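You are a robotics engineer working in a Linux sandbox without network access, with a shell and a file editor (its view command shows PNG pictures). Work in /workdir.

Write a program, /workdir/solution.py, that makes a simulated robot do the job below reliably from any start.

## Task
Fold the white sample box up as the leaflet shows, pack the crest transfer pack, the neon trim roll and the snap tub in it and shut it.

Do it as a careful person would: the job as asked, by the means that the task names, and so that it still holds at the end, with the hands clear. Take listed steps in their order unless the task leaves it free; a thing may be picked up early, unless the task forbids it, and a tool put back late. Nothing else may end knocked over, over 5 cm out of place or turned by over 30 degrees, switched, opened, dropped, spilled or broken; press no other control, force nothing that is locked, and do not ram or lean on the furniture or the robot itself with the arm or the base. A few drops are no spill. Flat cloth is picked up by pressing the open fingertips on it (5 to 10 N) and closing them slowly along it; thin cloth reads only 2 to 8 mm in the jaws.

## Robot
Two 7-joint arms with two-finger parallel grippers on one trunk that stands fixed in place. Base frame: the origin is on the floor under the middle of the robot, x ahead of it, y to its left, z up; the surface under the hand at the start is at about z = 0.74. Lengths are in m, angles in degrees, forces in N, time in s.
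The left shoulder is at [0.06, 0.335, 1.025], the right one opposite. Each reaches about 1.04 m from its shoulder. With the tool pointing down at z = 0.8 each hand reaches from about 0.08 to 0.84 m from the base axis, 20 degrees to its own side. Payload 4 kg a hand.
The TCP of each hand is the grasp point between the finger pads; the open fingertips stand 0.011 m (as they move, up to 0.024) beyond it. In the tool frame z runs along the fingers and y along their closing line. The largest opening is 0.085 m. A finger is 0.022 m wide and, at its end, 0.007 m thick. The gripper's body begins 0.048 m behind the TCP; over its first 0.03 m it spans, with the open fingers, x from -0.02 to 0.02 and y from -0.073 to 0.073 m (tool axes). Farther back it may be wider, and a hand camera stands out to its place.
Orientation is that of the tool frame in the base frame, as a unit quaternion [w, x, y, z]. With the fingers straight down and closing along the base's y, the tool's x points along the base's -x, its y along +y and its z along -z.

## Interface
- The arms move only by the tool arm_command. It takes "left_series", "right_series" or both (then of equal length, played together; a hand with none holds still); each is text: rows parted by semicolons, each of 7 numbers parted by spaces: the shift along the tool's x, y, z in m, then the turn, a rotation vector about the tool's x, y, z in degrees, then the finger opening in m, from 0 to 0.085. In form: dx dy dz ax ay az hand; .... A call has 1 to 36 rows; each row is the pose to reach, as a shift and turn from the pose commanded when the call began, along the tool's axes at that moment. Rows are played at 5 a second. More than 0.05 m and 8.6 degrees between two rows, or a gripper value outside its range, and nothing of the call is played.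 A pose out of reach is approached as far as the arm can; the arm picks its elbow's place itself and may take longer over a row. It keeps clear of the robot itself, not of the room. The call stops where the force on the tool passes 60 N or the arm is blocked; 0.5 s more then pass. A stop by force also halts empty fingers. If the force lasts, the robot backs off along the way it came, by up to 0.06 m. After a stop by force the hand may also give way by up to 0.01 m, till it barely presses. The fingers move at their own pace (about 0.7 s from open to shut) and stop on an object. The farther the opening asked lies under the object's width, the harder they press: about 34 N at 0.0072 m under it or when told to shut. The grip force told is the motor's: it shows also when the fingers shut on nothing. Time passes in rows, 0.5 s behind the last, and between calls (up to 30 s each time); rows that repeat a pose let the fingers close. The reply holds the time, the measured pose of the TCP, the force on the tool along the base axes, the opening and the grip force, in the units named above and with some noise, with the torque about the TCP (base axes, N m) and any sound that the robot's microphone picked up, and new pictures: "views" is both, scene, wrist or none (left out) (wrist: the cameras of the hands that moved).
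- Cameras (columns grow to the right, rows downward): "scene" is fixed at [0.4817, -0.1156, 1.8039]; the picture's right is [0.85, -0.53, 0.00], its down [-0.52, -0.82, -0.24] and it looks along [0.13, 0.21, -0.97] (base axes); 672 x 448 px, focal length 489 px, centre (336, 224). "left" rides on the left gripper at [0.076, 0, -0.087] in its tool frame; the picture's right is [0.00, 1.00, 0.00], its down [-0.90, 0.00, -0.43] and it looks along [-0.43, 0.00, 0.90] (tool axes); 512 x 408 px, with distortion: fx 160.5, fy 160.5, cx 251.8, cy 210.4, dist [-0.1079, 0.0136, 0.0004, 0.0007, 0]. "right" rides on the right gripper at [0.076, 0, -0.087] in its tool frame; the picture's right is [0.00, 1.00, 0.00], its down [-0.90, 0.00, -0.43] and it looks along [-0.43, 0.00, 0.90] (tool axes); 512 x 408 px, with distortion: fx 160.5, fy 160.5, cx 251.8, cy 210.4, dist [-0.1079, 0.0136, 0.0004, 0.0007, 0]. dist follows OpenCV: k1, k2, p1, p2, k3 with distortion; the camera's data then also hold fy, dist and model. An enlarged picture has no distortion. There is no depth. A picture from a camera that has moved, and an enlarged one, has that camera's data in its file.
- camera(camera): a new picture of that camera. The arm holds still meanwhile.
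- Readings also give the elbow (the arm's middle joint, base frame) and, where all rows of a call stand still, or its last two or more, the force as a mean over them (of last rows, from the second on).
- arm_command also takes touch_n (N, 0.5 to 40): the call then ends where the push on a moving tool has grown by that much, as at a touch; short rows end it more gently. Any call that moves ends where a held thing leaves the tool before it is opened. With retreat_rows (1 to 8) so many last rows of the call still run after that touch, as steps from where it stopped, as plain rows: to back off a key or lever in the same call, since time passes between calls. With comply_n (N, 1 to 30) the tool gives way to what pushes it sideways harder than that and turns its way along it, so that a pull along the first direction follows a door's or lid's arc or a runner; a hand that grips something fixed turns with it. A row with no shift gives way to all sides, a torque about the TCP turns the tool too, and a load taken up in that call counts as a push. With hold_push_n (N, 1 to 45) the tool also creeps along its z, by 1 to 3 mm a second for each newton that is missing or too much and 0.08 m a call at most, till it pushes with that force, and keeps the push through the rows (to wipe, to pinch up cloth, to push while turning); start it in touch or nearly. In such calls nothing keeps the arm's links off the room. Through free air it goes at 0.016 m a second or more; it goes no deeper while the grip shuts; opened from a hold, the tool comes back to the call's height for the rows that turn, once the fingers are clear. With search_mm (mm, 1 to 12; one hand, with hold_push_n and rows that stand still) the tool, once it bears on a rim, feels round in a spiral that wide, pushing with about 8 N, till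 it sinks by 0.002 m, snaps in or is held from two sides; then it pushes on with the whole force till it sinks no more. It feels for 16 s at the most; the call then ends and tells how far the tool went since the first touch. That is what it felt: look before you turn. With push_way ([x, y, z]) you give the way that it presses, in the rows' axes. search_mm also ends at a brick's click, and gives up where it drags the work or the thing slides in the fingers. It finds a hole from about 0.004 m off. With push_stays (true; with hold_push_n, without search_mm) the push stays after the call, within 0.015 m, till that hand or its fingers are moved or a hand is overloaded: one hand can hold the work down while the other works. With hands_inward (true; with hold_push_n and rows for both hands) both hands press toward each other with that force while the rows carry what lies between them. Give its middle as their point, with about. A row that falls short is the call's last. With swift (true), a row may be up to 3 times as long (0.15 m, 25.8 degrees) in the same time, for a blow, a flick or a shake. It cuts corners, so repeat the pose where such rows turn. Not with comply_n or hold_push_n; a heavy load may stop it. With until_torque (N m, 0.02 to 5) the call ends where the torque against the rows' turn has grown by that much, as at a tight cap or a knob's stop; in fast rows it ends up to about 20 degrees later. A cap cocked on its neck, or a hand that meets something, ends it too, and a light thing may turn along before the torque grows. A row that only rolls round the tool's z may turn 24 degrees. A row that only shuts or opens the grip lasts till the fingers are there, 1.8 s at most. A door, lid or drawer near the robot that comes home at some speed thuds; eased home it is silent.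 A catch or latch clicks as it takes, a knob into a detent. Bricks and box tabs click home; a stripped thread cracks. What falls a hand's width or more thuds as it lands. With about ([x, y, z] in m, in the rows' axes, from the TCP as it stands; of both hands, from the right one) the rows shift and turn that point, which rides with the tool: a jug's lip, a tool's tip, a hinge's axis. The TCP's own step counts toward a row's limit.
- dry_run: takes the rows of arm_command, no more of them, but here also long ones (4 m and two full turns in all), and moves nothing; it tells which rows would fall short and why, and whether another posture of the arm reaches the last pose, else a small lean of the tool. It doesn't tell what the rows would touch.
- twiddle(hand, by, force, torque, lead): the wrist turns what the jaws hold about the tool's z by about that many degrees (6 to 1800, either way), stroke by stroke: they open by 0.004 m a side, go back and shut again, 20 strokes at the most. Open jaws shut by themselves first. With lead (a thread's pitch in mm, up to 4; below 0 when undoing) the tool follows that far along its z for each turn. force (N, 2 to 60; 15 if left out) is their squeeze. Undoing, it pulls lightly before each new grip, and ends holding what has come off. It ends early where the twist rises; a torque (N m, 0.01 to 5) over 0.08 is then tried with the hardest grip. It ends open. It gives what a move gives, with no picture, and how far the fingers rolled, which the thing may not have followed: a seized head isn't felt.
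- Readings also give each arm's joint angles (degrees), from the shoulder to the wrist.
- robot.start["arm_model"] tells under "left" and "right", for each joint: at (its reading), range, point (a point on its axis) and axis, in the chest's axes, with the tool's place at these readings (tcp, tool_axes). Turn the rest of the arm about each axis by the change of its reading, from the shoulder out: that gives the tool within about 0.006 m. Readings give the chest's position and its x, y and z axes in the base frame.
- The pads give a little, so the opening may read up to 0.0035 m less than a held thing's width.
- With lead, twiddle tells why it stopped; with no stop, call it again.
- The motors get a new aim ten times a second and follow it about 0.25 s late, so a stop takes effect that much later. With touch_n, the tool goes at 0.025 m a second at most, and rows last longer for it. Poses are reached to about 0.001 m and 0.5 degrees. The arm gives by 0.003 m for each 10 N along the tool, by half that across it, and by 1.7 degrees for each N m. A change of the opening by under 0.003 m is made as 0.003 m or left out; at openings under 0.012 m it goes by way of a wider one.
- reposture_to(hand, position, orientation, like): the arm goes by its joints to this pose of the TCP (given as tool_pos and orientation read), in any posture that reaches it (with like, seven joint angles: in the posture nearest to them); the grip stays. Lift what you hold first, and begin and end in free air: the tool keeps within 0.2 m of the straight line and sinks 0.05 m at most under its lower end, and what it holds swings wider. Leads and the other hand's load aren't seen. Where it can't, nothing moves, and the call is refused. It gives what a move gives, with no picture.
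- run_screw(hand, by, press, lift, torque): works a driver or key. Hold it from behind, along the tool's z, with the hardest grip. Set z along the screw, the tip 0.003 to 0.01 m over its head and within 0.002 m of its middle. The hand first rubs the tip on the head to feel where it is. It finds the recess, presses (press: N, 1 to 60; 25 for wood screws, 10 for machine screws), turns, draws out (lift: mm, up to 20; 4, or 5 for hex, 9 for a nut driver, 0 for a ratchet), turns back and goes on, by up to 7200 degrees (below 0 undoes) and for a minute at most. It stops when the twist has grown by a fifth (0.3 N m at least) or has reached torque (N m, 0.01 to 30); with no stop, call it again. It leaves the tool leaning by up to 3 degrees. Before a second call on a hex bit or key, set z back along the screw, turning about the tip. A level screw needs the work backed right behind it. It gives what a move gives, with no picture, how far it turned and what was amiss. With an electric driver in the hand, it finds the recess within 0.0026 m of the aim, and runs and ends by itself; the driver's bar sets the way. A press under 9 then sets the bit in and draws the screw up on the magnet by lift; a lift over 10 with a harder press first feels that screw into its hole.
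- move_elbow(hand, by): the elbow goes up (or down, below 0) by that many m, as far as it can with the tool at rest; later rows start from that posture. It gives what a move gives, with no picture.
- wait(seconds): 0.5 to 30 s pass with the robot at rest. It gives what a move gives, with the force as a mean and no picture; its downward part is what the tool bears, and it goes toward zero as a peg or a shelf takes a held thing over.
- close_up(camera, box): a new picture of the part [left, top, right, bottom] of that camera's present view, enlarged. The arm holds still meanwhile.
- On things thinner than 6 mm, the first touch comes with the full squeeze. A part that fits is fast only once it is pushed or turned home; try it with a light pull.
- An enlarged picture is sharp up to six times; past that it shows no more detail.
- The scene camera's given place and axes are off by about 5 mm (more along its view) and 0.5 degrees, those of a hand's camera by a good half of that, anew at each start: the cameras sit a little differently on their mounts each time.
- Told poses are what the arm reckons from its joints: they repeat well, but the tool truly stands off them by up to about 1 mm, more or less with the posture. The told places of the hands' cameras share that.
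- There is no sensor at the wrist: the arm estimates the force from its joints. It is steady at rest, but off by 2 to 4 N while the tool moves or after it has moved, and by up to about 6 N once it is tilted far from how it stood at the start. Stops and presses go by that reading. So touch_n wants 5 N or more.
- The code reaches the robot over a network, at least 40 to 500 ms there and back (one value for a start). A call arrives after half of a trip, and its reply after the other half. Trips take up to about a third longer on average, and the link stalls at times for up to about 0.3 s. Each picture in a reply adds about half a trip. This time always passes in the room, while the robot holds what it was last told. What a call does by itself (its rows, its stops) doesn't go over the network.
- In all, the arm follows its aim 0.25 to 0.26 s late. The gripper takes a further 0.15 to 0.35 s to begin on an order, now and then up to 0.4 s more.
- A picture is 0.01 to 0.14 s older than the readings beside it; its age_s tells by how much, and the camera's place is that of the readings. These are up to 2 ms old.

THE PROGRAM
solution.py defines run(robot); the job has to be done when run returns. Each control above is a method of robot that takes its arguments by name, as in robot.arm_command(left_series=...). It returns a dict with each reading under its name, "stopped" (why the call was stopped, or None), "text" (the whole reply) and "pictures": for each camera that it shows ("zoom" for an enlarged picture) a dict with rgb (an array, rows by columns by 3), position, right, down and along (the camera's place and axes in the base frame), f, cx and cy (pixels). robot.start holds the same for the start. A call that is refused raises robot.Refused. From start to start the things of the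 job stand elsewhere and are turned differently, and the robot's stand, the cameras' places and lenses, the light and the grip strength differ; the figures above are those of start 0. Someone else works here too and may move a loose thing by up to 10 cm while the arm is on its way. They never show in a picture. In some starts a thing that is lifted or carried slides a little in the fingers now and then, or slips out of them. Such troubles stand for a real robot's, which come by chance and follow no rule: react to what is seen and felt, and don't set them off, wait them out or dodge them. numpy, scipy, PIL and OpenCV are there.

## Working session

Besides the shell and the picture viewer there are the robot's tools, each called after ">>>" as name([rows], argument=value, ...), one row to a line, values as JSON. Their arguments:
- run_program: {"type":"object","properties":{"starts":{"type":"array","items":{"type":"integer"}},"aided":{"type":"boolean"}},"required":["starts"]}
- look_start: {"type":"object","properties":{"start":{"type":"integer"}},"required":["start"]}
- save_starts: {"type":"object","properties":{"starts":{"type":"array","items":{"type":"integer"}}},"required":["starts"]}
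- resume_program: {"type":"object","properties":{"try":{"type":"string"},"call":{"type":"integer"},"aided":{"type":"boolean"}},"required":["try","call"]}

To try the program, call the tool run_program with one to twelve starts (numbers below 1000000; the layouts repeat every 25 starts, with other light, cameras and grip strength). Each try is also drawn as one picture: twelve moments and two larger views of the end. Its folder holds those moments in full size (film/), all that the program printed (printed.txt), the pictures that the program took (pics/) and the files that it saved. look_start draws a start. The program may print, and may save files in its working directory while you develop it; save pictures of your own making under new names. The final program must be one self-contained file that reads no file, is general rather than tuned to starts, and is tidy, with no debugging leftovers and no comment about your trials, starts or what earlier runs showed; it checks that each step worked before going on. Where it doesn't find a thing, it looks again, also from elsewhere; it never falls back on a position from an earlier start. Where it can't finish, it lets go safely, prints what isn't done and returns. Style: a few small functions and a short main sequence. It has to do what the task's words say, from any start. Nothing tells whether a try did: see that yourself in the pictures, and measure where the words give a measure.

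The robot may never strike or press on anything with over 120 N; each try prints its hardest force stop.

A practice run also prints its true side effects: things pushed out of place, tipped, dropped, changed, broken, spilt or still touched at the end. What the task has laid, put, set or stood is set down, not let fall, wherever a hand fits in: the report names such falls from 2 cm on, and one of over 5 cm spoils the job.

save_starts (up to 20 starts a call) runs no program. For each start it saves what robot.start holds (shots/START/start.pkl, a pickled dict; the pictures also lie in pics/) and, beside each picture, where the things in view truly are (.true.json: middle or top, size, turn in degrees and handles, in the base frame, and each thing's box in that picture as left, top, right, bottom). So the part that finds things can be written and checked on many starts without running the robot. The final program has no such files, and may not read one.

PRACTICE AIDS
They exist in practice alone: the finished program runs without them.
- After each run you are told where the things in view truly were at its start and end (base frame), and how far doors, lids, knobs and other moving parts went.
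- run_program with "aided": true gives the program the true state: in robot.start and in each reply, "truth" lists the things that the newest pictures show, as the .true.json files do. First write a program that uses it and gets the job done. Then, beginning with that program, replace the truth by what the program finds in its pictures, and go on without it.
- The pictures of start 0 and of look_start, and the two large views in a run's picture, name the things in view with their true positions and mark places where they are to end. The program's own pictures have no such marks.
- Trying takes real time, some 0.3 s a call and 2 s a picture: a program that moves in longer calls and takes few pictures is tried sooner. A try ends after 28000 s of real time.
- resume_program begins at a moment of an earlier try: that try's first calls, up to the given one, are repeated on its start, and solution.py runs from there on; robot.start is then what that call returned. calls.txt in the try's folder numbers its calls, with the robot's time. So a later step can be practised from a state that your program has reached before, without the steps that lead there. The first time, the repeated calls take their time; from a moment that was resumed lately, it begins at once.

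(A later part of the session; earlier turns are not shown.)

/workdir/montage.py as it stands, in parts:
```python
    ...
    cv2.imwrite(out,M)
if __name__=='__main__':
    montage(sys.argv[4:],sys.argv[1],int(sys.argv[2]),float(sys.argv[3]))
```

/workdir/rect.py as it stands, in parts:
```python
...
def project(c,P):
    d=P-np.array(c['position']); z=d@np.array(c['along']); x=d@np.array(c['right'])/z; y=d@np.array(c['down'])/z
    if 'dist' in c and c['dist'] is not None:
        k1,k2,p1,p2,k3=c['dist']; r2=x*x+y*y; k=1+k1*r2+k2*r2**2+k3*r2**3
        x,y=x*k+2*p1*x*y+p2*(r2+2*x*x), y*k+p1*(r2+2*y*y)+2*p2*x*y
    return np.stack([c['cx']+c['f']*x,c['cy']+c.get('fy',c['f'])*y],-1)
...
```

View /workdir/runs/040_start0/film.png

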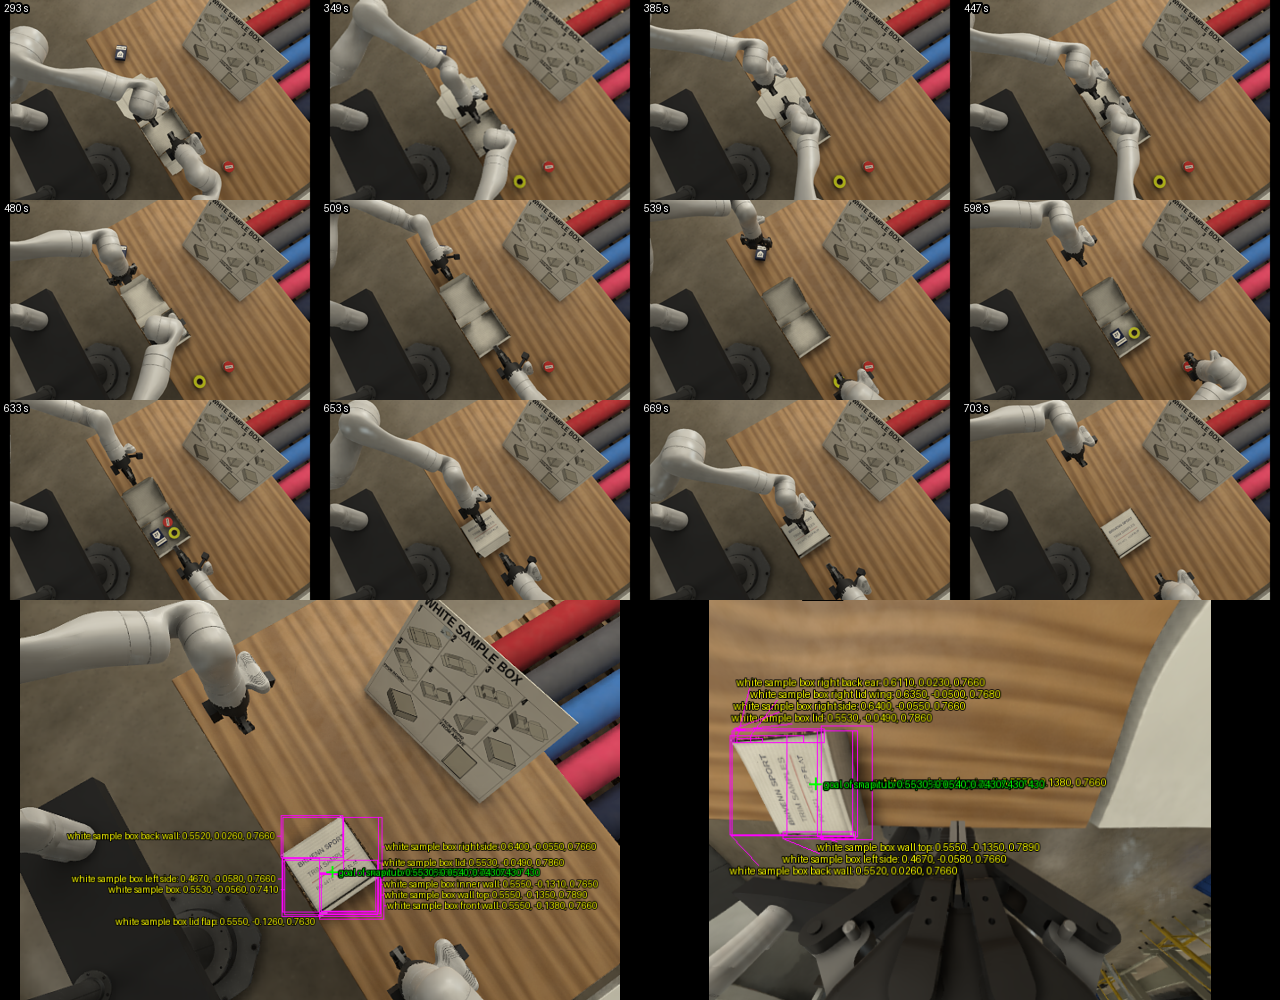

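```bash
cd /workdir && head -40 runs/040_start0/printed.txt | cut -c1-200; awk 'length>60' runs/040_start0/trace.txt | cut -c1-170 | grep -v "lift_edge\|crease" | tail -40
```

```text
== lock_front_wall t=295.6
   seen t=303 [] [555. -52.] 1.0 wt=1 fs=81 ffe=90 fbe=89 ns=86 nfe=93 nbe=90
   seen t=327 ['front wall'] [555. -51.] 1.0 fw=28 wt=11 iw=1 fs=81 ffe=90 fbe=89 ns=86 nfe=93 nbe=90
   t=348.9 ['roll_front_wall'] stopped in row 23 (right hand): the held thing left the tool; the comm 
   t=362.7 ['hold']  ['heard: click, click']
== fold_lid_edges t=371.9
   seen t=375 [] [555. -51.] 1.0 fw=89 wt=93 iw=86 fs=90 ffe=90 ns=90 nfe=90
   seen t=384 [] [555. -51.] 1.0 wt=93 iw=86 fs=90 fbe=89 ns=90 nbe=90
   seen t=415 ['far wing'] [554. -51.] 1.0 wt=93 iw=86 fs=90 fbe=89 fwg=92 ns=90 nbe=90
   seen t=446 ['near wing'] [555. -51.] 1.0 wt=93 iw=86 fs=90 fbe=89 fwg=92 ns=90 nbe=90 nwg=93
   seen t=471 ['flap'] [555. -51.] 1.0 wt=93 iw=86 flap=52 fs=90 fbe=89 fwg=92 ns=90 nbe=90 nwg=93
== raise_lid t=476.8
   seen t=479 [] [554. -52.] 1.0 fw=89 wt=93 iw=86 flap=52 fs=90 fbe=89 fwg=92 ns=90 nbe=90 nwg=93
      [302.3  43.7] fw=89 wt=93 iw=86 flap=65 fs=90 fbe=89 fwg=92 ns=90 nbe=90 nwg=93 (array([554., -52., 742.]), 1.0) l e[ 0.8 -0.1 -0.4] F[-0.9 -2.2  0.8] w2.9
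      [151.5 213. ] fw=89 wt=93 iw=86 lid=16 flap=63 fs=90 fbe=89 fwg=92 ns=90 nbe=90 nwg=93 (array([554., -52., 741.]), 1.0) l e[ 0.5  0.5 -1.2] F[ 2.5  0.5 -0.8] w2.9
      [243.9 206.9] fw=89 wt=93 iw=86 lid=3 flap=53 fs=90 fbe=89 fwg=92 ns=90 nbe=90 nwg=93 (array([554., -53., 741.]), 1.0) l e[ 0.6 -0.6 -1.1] F[-0.1 -1.5 -1.2] w40.0
      [294.5  35.2] fw=89 wt=93 iw=86 lid=3 flap=53 fs=90 fbe=89 fwg=92 ns=90 nbe=90 nwg=93 (array([554., -53., 741.]), 1.0) l e[ 0.6  0.5 -0.9] F[-1.3 -0.7  0.9] w0.0
      [ 75.8 193.6] fw=89 wt=93 iw=86 bw=87 lid=13 flap=53 fs=90 fbe=89 fwg=92 ns=90 nwg=93 (array([554., -53., 742.]), 1.0) l e[-0.3 -0.1 -0.4] F[-1.8  0.5  0.5] w0.0
   seen t=526 ['back wall', 'lid'] [553. -53.] 1.0 fw=89 wt=93 iw=86 bw=38 lid=4 flap=53 fs=90 fbe=89 ns=90 nbe=90 nwg=93
== pack_all t=525.8
   thing crest transfer pack [583. 423. 751.] 141.0 0
   thing crest transfer pack [514. -55. 754.] 1.0 0
   thing neon trim roll [ 566. -321.  752.] 64.0 0
   thing neon trim roll [589. -77. 755.] -27.0 0
   thing snap tub [ 714. -339.  755.] -26.0 0
   thing snap tub [590. -18. 758.] -114.0 0
== shut_lid t=621.1
   seen t=624 ['back wall', 'lid'] [553. -53.] 1.0 fw=89 wt=93 iw=86 bw=38 lid=4 flap=53 fs=90 fbe=89 ns=90 nbe=90 nwg=93
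      [261.3 112.6] fw=89 wt=93 iw=86 bw=38 lid=4 flap=53 fs=90 fwg=92 ns=90 nbe=90 nwg=93 (array([553., -53., 741.]), 1.0) l e[ 0.3  0.4 -0. ] F[-1.8 -0.5  0.2] w0.0
      [ 75.8 193.6] fw=89 wt=93 iw=86 bw=89 lid=11 flap=53 fs=90 fbe=90 fwg=92 ns=90 nwg=93 (array([553., -53., 742.]), 1.0) l e[ 0.1 -0.  -0.7] F[-0.8  0.2  1.4] w0.0
      [ 75.8 193.6] fw=89 wt=93 iw=86 bw=69 lid=38 flap=53 fs=90 fwg=92 ns=90 nbe=90 nwg=93 (array([553., -53., 741.]), 1.0) l e[ 0.1 -1.  -0.5] F[-1.2  0.1  0.8] w0.0
      [53.8 72.9] fw=89 wt=93 iw=86 bw=90 lid=62 flap=52 fs=90 fbe=90 fwg=92 nbe=90 nwg=93 (array([553., -53., 741.]), 1.0) l e[ 0.5 -0.6 -0.9] F[-1.6  0.6  1.8] w85.0
      [-133.2  113.8] fw=89 wt=93 iw=86 bw=90 lid=62 flap=52 fbe=90 fwg=92 ns=90 nbe=90 nwg=93 (array([553., -53., 741.]), 1.0) r e[ 0.6 -1.2 -0.4] F[ 3.9 -1.5  0.5] w0.0
      [51.2 70.4] fw=89 wt=93 iw=86 bw=90 lid=67 flap=52 fs=90 fbe=90 fwg=92 nbe=90 nwg=93 (array([553., -55., 741.]), 1.0) l e[ 0.6 -0.6 -1.2] F[-1.9  0.4  1.4] w85.0
      [-86.2  89.8] fw=89 wt=93 iw=86 bw=86 lid=72 flap=98 fs=90 fbe=90 fwg=92 nbe=90 nwg=93 (array([553., -55., 741.]), 1.0) r e[-0.  -1.2 -0.7] F[ 2.3 -4.4  0.4] w0.0
   t=666.3 ['tuck_flap'] stopped in row 3 (left hand): the held thing left the tool; the comman 
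      [-186.4  128.2] wt=93 iw=86 bw=86 lid=84 flap=92 fs=90 fbe=89 fwg=92 ns=90 nbe=89 nwg=93 (array([553., -56., 741.]), 1.0) r e[-0.8  0.5 -0.5] F[ 0.5 -1.1 -0.9] w0.0
      [41.9 53.4] wt=93 iw=86 bw=88 lid=95 flap=85 fs=90 fbe=89 fwg=92 ns=90 nbe=89 nwg=92 (array([553., -56., 741.]), 1.0) l e[-0.4  0.2  0.2] F[-1.  -0.2  1.7] w85.0
      [ 61.9 175.4] fw=89 wt=93 iw=86 bw=88 lid=95 flap=85 fbe=89 fwg=92 ns=90 nbe=89 nwg=92 (array([553., -56., 741.]), 1.0) l e[-0.1 -0.1  0.3] F[-0.1 -0.8 -0.1] w85.0
   seen t=697 ['lid'] [553. -56.] 1.0 fw=89 wt=93 iw=86 bw=88 lid=95 flap=85 fs=90 fbe=89 fwg=92 ns=90 nbe=89 nwg=92
t=299.6 ['hold'] l e[ 6.2 -4.1 20.6] F[-1.5 -1.2 36.7] w0.0  
t=302.6 ['inspect'] l e[ 6.2 -4.1 20.5] F[-1.7 -1.1 37.1] w0.0  
t=325.4 ['lock_front_wall'] l e[ 6.  -3.6 20.5] F[-2.  -0.4 37.3] w0.0  
t=327.1 ['inspect'] l e[ 6.  -3.6 20.5] F[-1.9 -0.6 37.2] w0.0  
t=333.2 ['stand_front_wall'] l e[ 6.  -3.6 20.5] F[-2.1 -0.2 37.4] w0.0  
t=335.8 ['stand_front_wall'] l e[ 6.  -3.6 20.5] F[-2.1 -0.4 37.3] w0.0  
t=341.0 ['stand_front_wall'] l e[ 6.  -3.6 20.5] F[-2.  -0.1 37.4] w0.0  
t=343.1 ['roll_front_wall'] l e[ 6.  -3.6 20.5] F[-2.   0.  37.5] w0.0  
t=348.9 ['roll_front_wall'] l e[ 6.1 -2.7 21.5] F[-2.3  0.5  4.8] w0.0 stopped in row 23 (right hand): the held thing left the tool; the commanded pose is now the measure
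t=350.5 ['roll_front_wall'] l e[ 6.7 -3.3 20.6] F[-1.7  1.1 38. ] w0.0  
t=353.6 ['roll_front_wall'] l e[ 6.7 -3.3 20.6] F[-1.7  1.2 38.2] w0.0 | r e[ 0.8 -4.1  2.3] F[-0.1 -4.   5.2] w9.2  
t=357.5 ['roll_front_wall'] l e[ 6.8 -3.3 20.6] F[-1.6  1.  38.1] w0.0  
t=359.3 ['press_tabs_home'] l e[ 6.8 -3.3 20.6] F[-1.6  1.1 38.1] w0.0  
t=361.3 ['hold'] l e[ 6.8 -3.4 20.6] F[-1.5  0.9 37.9] w0.0  
t=362.7 ['hold'] l e[ 6.8 -3.4 20.6] F[-0.9  0.7 37.4] w0.0 | r e[ 6.1  3.5 19.6] F[ 0.8  0.5 32.7] w0.0  ['heard: click, click']
t=367.2 ['unhold'] l e[ 6.8 -3.4 20.6] F[-1.6  1.  38. ] w0.0  
t=382.4 ['hold'] r e[ 5.7  4.4 21.5] F[ 2.2 -2.3 28.6] w0.0  
t=384.0 ['inspect'] r e[ 5.7  4.4 21.4] F[ 2.3 -2.4 29. ] w0.0  
t=414.8 ['inspect'] r e[ 4.6  4.5 21.5] F[ 0.9 -2.3 29.1] w0.0  
t=445.7 ['inspect'] r e[ 5.   4.5 21.5] F[ 1.6 -1.6 28.7] w0.0  
t=470.8 ['inspect'] r e[ 5.1  4.4 21.4] F[ 1.7 -3.2 28.7] w0.0  
t=491.7 ['pull_lid_up'] r e[2.5 0.3 6.5] F[ 6.5 -1.6 11.9] w0.0  
t=498.9 ['pull_lid_up'] r e[2.2 0.5 6.5] F[ 6.2 -1.4 11.7] w0.0  
t=503.5 ['pull_lid_up'] r e[ 2.1 -0.1  6.5] F[ 5.6 -2.5 11.9] w0.0  
t=508.1 ['stand_lid'] r e[2.1 0.  6.5] F[ 5.4 -2.8 11.9] w0.0  
t=513.6 ['stand_lid'] r e[ 2.  -0.4  6.5] F[ 5.4 -2.6 11.4] w0.0  
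t=521.0 ['raise_lid'] r e[1.9 0.  6.5] F[ 5.7 -2.7 11.5] w0.0  
t=632.8 ['stand_lid'] r e[2.5 0.7 6.6] F[ 6.3 -1.5 11.5] w0.0  
t=637.4 ['stand_lid'] r e[2.4 0.7 6.6] F[ 6.1 -1.4 11.6] w0.0  
t=644.4 ['tuck_flap'] r e[2.4 0.7 6.6] F[ 5.3 -0.8 11.5] w0.0  
t=649.4 ['tuck_flap'] r e[2.4 0.6 6.6] F[ 5.4 -0.9 11.6] w0.0  
t=666.3 ['tuck_flap'] r e[ -0.3  39.3 -24.1] F[ 2.5 -0.7 -0.5] w0.0 stopped in row 3 (left hand): the held thing left the tool; the commanded pose is now the measured one
```

```bash
cd /workdir
cat > sheet.py <<'EOF'
import sys,pickle,glob,cv2,numpy as np
import dev
def load(run): return pickle.load(open(glob.glob('/workdir/runs/%s*/log.pkl'%run)[0],'rb'))
def sheet(imgs,labels,cols,scale,out='view/m0.png'):
    ims=[]
    for im,l in zip(imgs,labels):
        im=cv2.resize(np.ascontiguousarray(im[:,:,::-1]),None,fx=scale,fy=scale,interpolation=cv2.INTER_AREA if scale<1 else cv2.INTER_CUBIC)
        cv2.putText(im,l,(3,13),0,0.45,(0,255,255),1); ims.append(im)
    h=max(i.shape[0] for i in ims); w=max(i.shape[1] for i in ims)
    S=np.zeros((h*((len(ims)+cols-1)//cols),w*cols,3),np.uint8)
    for k,i in enumerate(ims): S[k//cols*h:k//cols*h+i.shape[0],k%cols*w:k%cols*w+i.shape[1]]=i
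    cv2.imwrite(out,S)
if __name__=='__main__':
    L=load(sys.argv[1]); idx=eval(sys.argv[2]) if len(sys.argv)>2 else range(len(L))
    sheet([L[i]['pic']['rgb'] for i in idx],['%d %s %s %s'%(i,L[i]['stage'],L[i]['hand'][0],L[i]['names']) for i in idx],int(sys.argv[3]) if len(sys.argv)>3 else 5,float(sys.argv[4]) if len(sys.argv)>4 else .6)
EOF
python3 - <<'EOF'
from sheet import *
for r in('029','040'):
    for i,e in enumerate(load(r)): print(r,i,e['stage'],e['hand'],e['names'],end=' | ')
EOF
python3 sheet.py 029 "range(20)" 5 0.6
```

```text
029 0 survey_table left None | 029 1 survey_table right None | 029 2 calibrate right None | 029 3 calibrate right None | 029 4 calibrate right None | 029 5 calibrate left None | 029 6 calibrate left None | 029 7 calibrate left None | 029 8 place_blank right None | 029 9 place_blank right None | 029 10 place_blank right None | 029 11 place_blank right [] | 029 12 place_blank right [] | 029 13 place_blank right [] | 029 14 fold_sides right [] | 029 15 fold_sides right ['far side'] | 029 16 fold_sides right ['near side'] | 029 17 fold_ears right ['far front ear'] | 029 18 fold_ears right ['near front ear'] | 029 19 fold_ears left [] | 029 20 fold_ears left ['far back ear'] | 029 21 fold_ears left ['near back ear'] | 029 22 lock_front_wall right [] | 029 23 lock_front_wall right ['front wall'] | 029 24 lock_front_wall right ['front wall'] | 040 0 lock_front_wall right [] | 040 1 lock_front_wall right ['front wall'] | 040 2 fold_lid_edges left [] | 040 3 fold_lid_edges left [] | 040 4 fold_lid_edges left ['far wing'] | 040 5 fold_lid_edges left ['near wing'] | 040 6 fold_lid_edges left ['flap'] | 040 7 raise_lid right [] | 040 8 raise_lid right ['back wall', 'lid'] | 040 9 pack_all left None | 040 10 pack_all left None | 040 11 pack_all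 right None | 040 12 pack_all right None | 040 13 pack_all right None | 040 14 pack_all right None | 040 15 shut_lid right ['back wall', 'lid'] | 040 16 shut_lid right ['lid'] | 
```

View /workdir/view/m0.png

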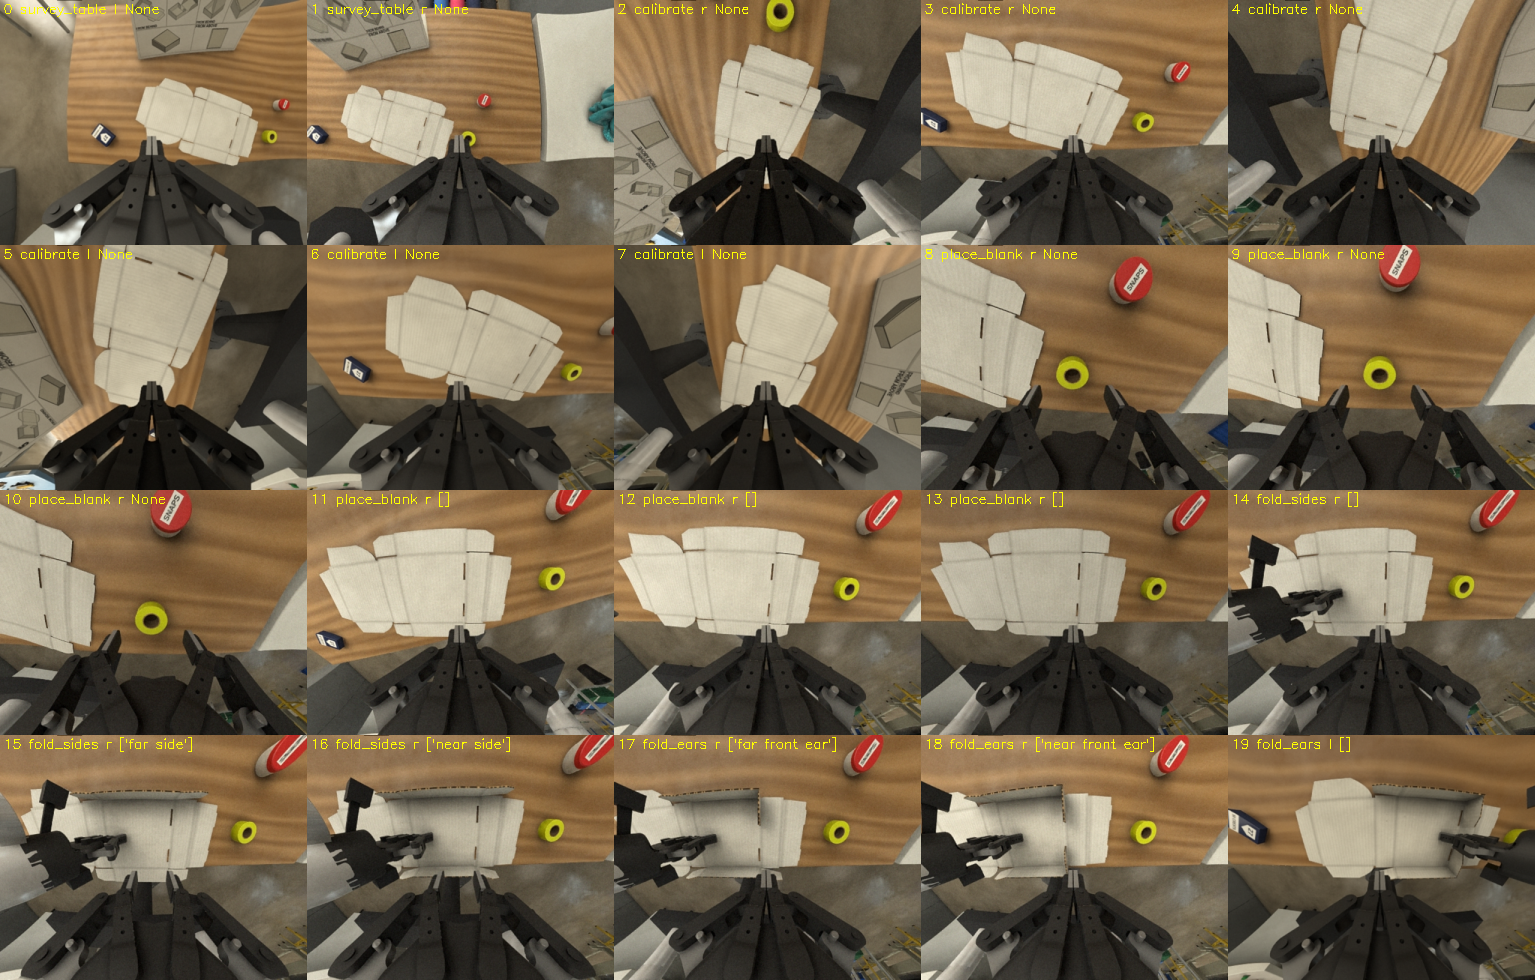

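```bash
cd /workdir && python3 sheet.py 040 "range(17)" 5 0.6
```

```text
(no output)
```

View /workdir/view/m0.png

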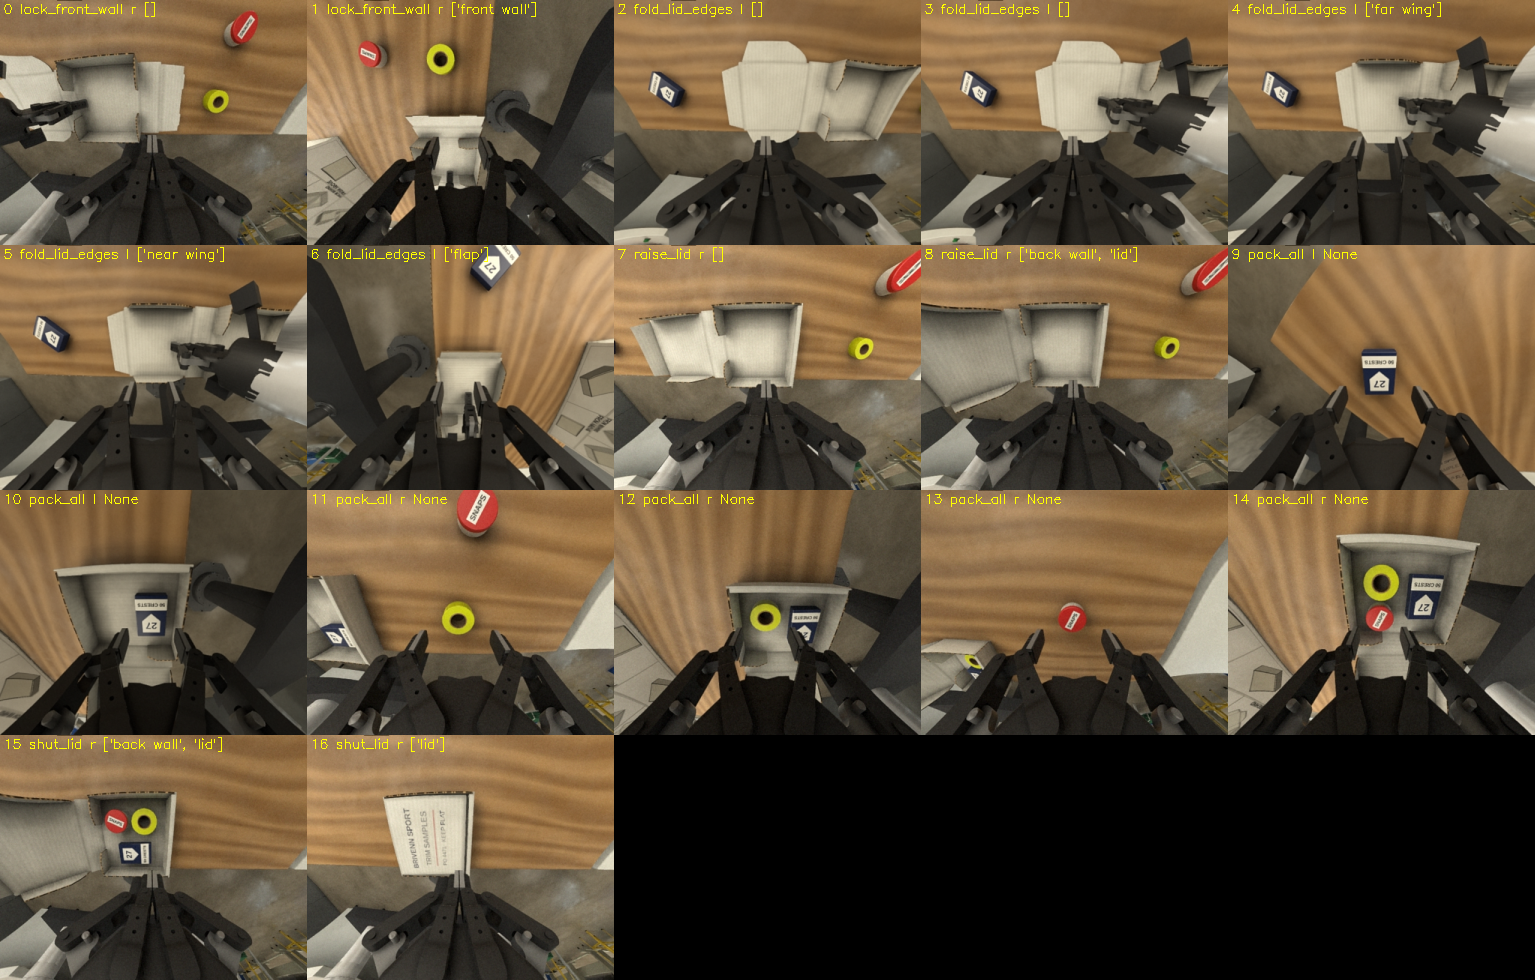

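```bash
cd /workdir && python3 - <<'EOF'
from sheet import *
ims=[];lab=[]
for s in range(20):
    st=pickle.load(open('shots/%d/start.pkl'%s,'rb')); ims.append(st['pictures']['right' if s%2 else 'left']['rgb']); lab.append(str(s))
sheet(ims,lab,5,0.55)
print({k:v for k,v in st['pictures']['left'].items() if k!='rgb'})
EOF
cat rect.py; ls shots/0 shots/0/pics; python3 -c "
import json;print(json.load(open('/workdir/shots/0/pics/000_left.true.json')))" | cut -c1-900
```

```text
{'position': array([0.4, 0.2, 1.1]), 'right': array([ 0.,  1., -0.]), 'down': array([0.9, 0. , 0.4]), 'along': array([ 0.4, -0. , -0.9]), 'f': 160.5, 'cx': 251.8, 'cy': 210.4, 'fy': 160.5, 'dist': array([-0.1,  0. ,  0. ,  0. ,  0. ]), 'model': 'radial', 'age_s': 0.025}
import json,cv2,numpy as np
def load(p):
    c=json.load(open(p+'.json')); c['rgb']=cv2.imread(p+'.png')[:,:,::-1]; return c
def project(c,P):
    d=P-np.array(c['position']); z=d@np.array(c['along']); x=d@np.array(c['right'])/z; y=d@np.array(c['down'])/z
    if 'dist' in c and c['dist'] is not None:
        k1,k2,p1,p2,k3=c['dist']; r2=x*x+y*y; k=1+k1*r2+k2*r2**2+k3*r2**3
        x,y=x*k+2*p1*x*y+p2*(r2+2*x*x), y*k+p1*(r2+2*y*y)+2*p2*x*y
    return np.stack([c['cx']+c['f']*x,c['cy']+c.get('fy',c['f'])*y],-1)
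def rect(c,cx,cy,yaw,z,vr,ur,s):
    # image x = v (box y), image y = u (box x)
    v,u=np.meshgrid(np.arange(vr[0],vr[1],1/s)/1000,np.arange(ur[0],ur[1],1/s)/1000)
    a=np.radians(yaw)
    P=np.stack([cx+u*np.cos(a)-v*np.sin(a),cy+u*np.sin(a)+v*np.cos(a),0*u+z],-1)
    q=project(c,P).astype(np.float32)
    return cv2.remap(np.ascontiguousarray(c['rgb']),q[...,0],q[...,1],cv2.INTER_CUBIC)
shots/0:
pics
start.pkl

shots/0/pics:
000_left.json
000_left.png
000_left.true.json
000_right.json
000_right.png
000_right.true.json
000_scene.json
000_scene.png
000_scene.true.json
{'time_s': 0.0, 'things': [{'name': 'white sample box', 'centre': [0.612, -0.028, 0.741], 'size': [0.173, 0.163, 0.003], 'yaw': -17.0, 'tilt': 0, 'foot_top_z': [0.74, 0.743], 'box': [137, 168, 214, 254]}, {'name': 'crest transfer pack', 'centre': [0.583, 0.423, 0.751], 'size': [0.052, 0.078, 0.022], 'yaw': 141.0, 'tilt': 0, 'foot_top_z': [0.74, 0.762], 'box': [352, 185, 393, 226]}, {'name': 'white sample box inside', 'top': [0.613, -0.026, 0.743], 'size': [0.146, 0.126], 'yaw': -17.0}, {'name': 'neon trim roll', 'centre': [0.572, -0.278, 0.752], 'size': [0.054, 0.054, 0.025], 'yaw': 64.0, 'tilt': 0, 'foot_top_z': [0.74, 0.765], 'box': [57, 190, 86, 216]}, {'name': 'snap tub', 'centre': [0.714, -0.339, 0.755], 'size': [0.048, 0.048, 0.03], 'yaw': -26.0, 'tilt': 0, 'foot_top_z': [0.74, 0.77], 'box': [65, 240, 89, 261]}, {'name': 'white sample box left back ear', 'centre': [0.537, 0.105, 0.
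```

View /workdir/view/m0.png

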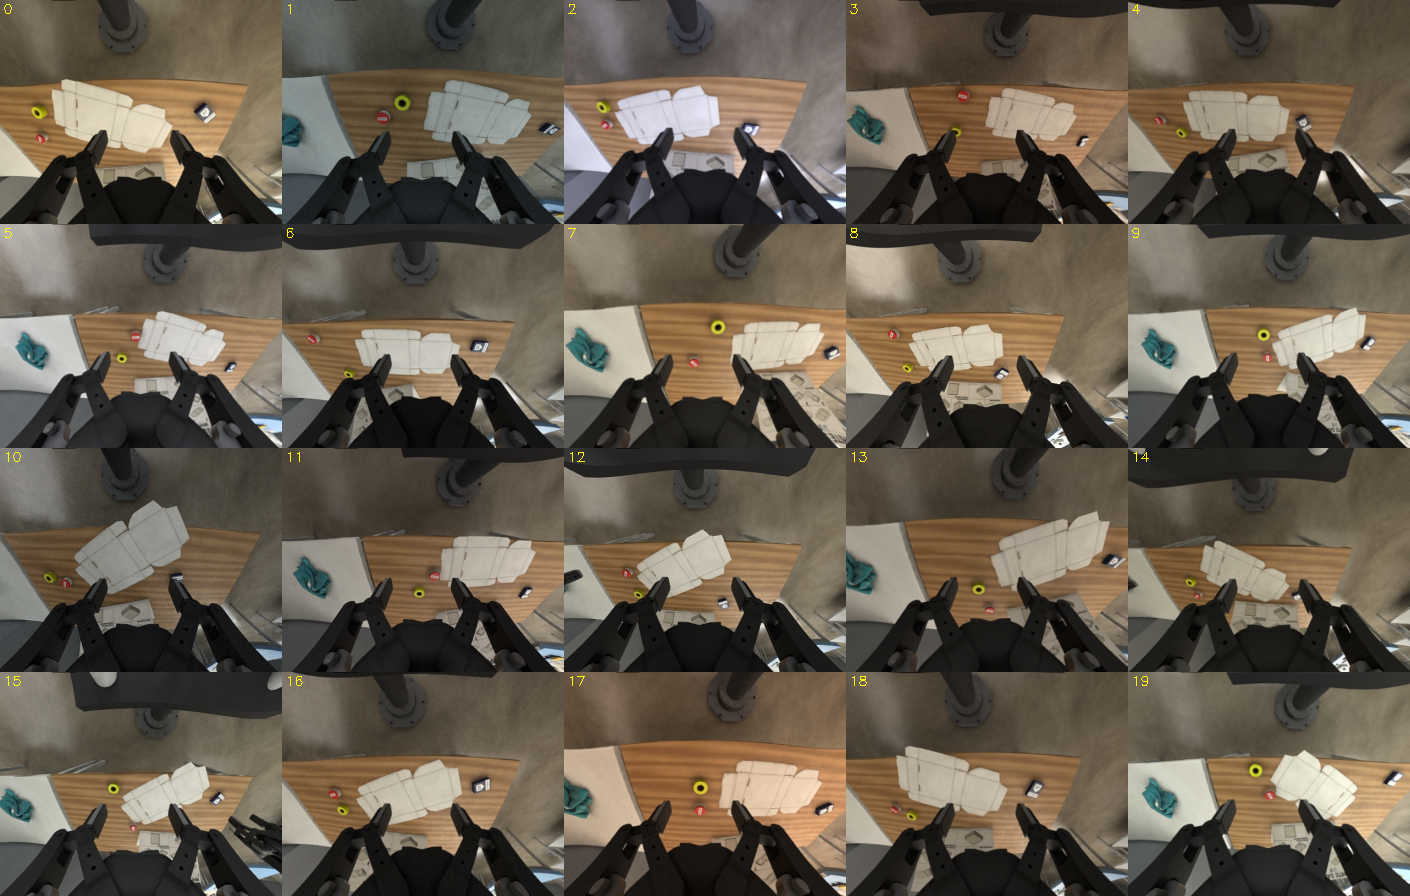

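```bash
cd /workdir && python3 - <<'EOF'
from sheet import *
import json
from rect import project
# colours of things relative to the card, over starts
for s in (0,1,2,10,17,18,19):
  for cam in('left','right'):
    st=pickle.load(open('shots/%d/start.pkl'%s,'rb')); p=st['pictures'][cam]; T={t['name']:t for t in json.load(open('shots/%d/pics/000_%s.true.json'%(s,cam)))['things']}
    im=p['rgb'].astype(float)
    def at(P): 
        q=project(p,np.array(P)).round().astype(int); return im[q[1]-1:q[1]+2,q[0]-1:q[0]+2].mean((0,1))
    if 'white sample box' not in T: continue
    w=at(T['white sample box']['centre'])
    print(s,cam[0],w,'wood',(100*at([.49,-.42,.74])/w).round(),'floor',(100*at([.36,0,.74])/w).round(),'grip',(100*im[370:380,245:255].mean((0,1))/w).round(),'noise',im[370:380,245:255].std((0,1)))
L=load('040')
ims=[L[9]['pic']['rgb'][150:280,190:320],L[11]['pic']['rgb'][150:280,190:320],L[13]['pic']['rgb'][150:280,190:320],L[7]['pic']['rgb'][85:215,200:330],L[16]['pic']['rgb'][85:215,160:290],L[0]['pic']['rgb'][80:210,190:320]]
sheet(ims,['']*6,3,3.5)
EOF
```

```text
0 l [224.2 214.2 187.3] wood [56. 42. 28.] floor [37. 34. 30.] grip [9. 9. 9.] noise [1.1 1.1 1.1]
0 r [214.3 205.4 183.3] wood [57. 43. 29.] floor [45. 43. 38.] grip [8. 8. 8.] noise [2.5 2.5 2.3]
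1 l [193.  188.8 180.8] wood [57. 44. 30.] floor [25. 24. 22.] grip [19. 20. 21.] noise [1.3 1.2 1.2]
1 r [151.6 160.4 157.8] wood [55. 42. 28.] floor [52. 49. 46.] grip [21. 22. 24.] noise [2.  1.9 2. ]
2 l [218.6 218.  232.6] wood [60. 46. 32.] floor [37. 35. 31.] grip [11. 12. 12.] noise [1.6 1.6 1.8]
2 r [49.3 50.3 53.1] wood [261. 199. 131.] floor [203. 191. 156.] grip [58. 59. 58.] noise [2.8 3.3 2.7]
10 l [147.2 148.2 141.6] wood [66. 52. 39.] floor [46. 44. 39.] grip [15. 15. 17.] noise [2.7 2.3 2.6]
10 r [184.  181.1 172.2] wood [62. 48. 34.] floor [46. 43. 39.] grip [16. 16. 17.] noise [1.8 1.5 1.5]
17 l [254.2 239.8 215.8] wood [59. 44. 30.] floor [37. 34. 30.] grip [10.  9.  9.] noise [1.5 1.4 1.5]
17 r [234.4 205.6 176. ] wood [57. 43. 28.] floor [51. 48. 43.] grip [8. 8. 7.] noise [1.7 1.5 1.4]
18 l [195.1 184.3 165.8] wood [59. 44. 30.] floor [37. 34. 31.] grip [14. 14. 14.] noise [1.1 0.8 1.1]
18 r [171.2 160.3 140.2] wood [59. 44. 30.] floor [49. 46. 42.] grip [8. 8. 8.] noise [1.5 1.7 1.5]
19 l [196.1 193.8 179.2] wood [79. 80. 22.] floor [36. 34. 30.] grip [16. 17. 17.] noise [1.9 1.9 2. ]
19 r [244.3 241.8 223.6] wood [50. 38. 26.] floor [53. 50. 45.] grip [17. 18. 19.] noise [0.8 0.9 0.7]
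```

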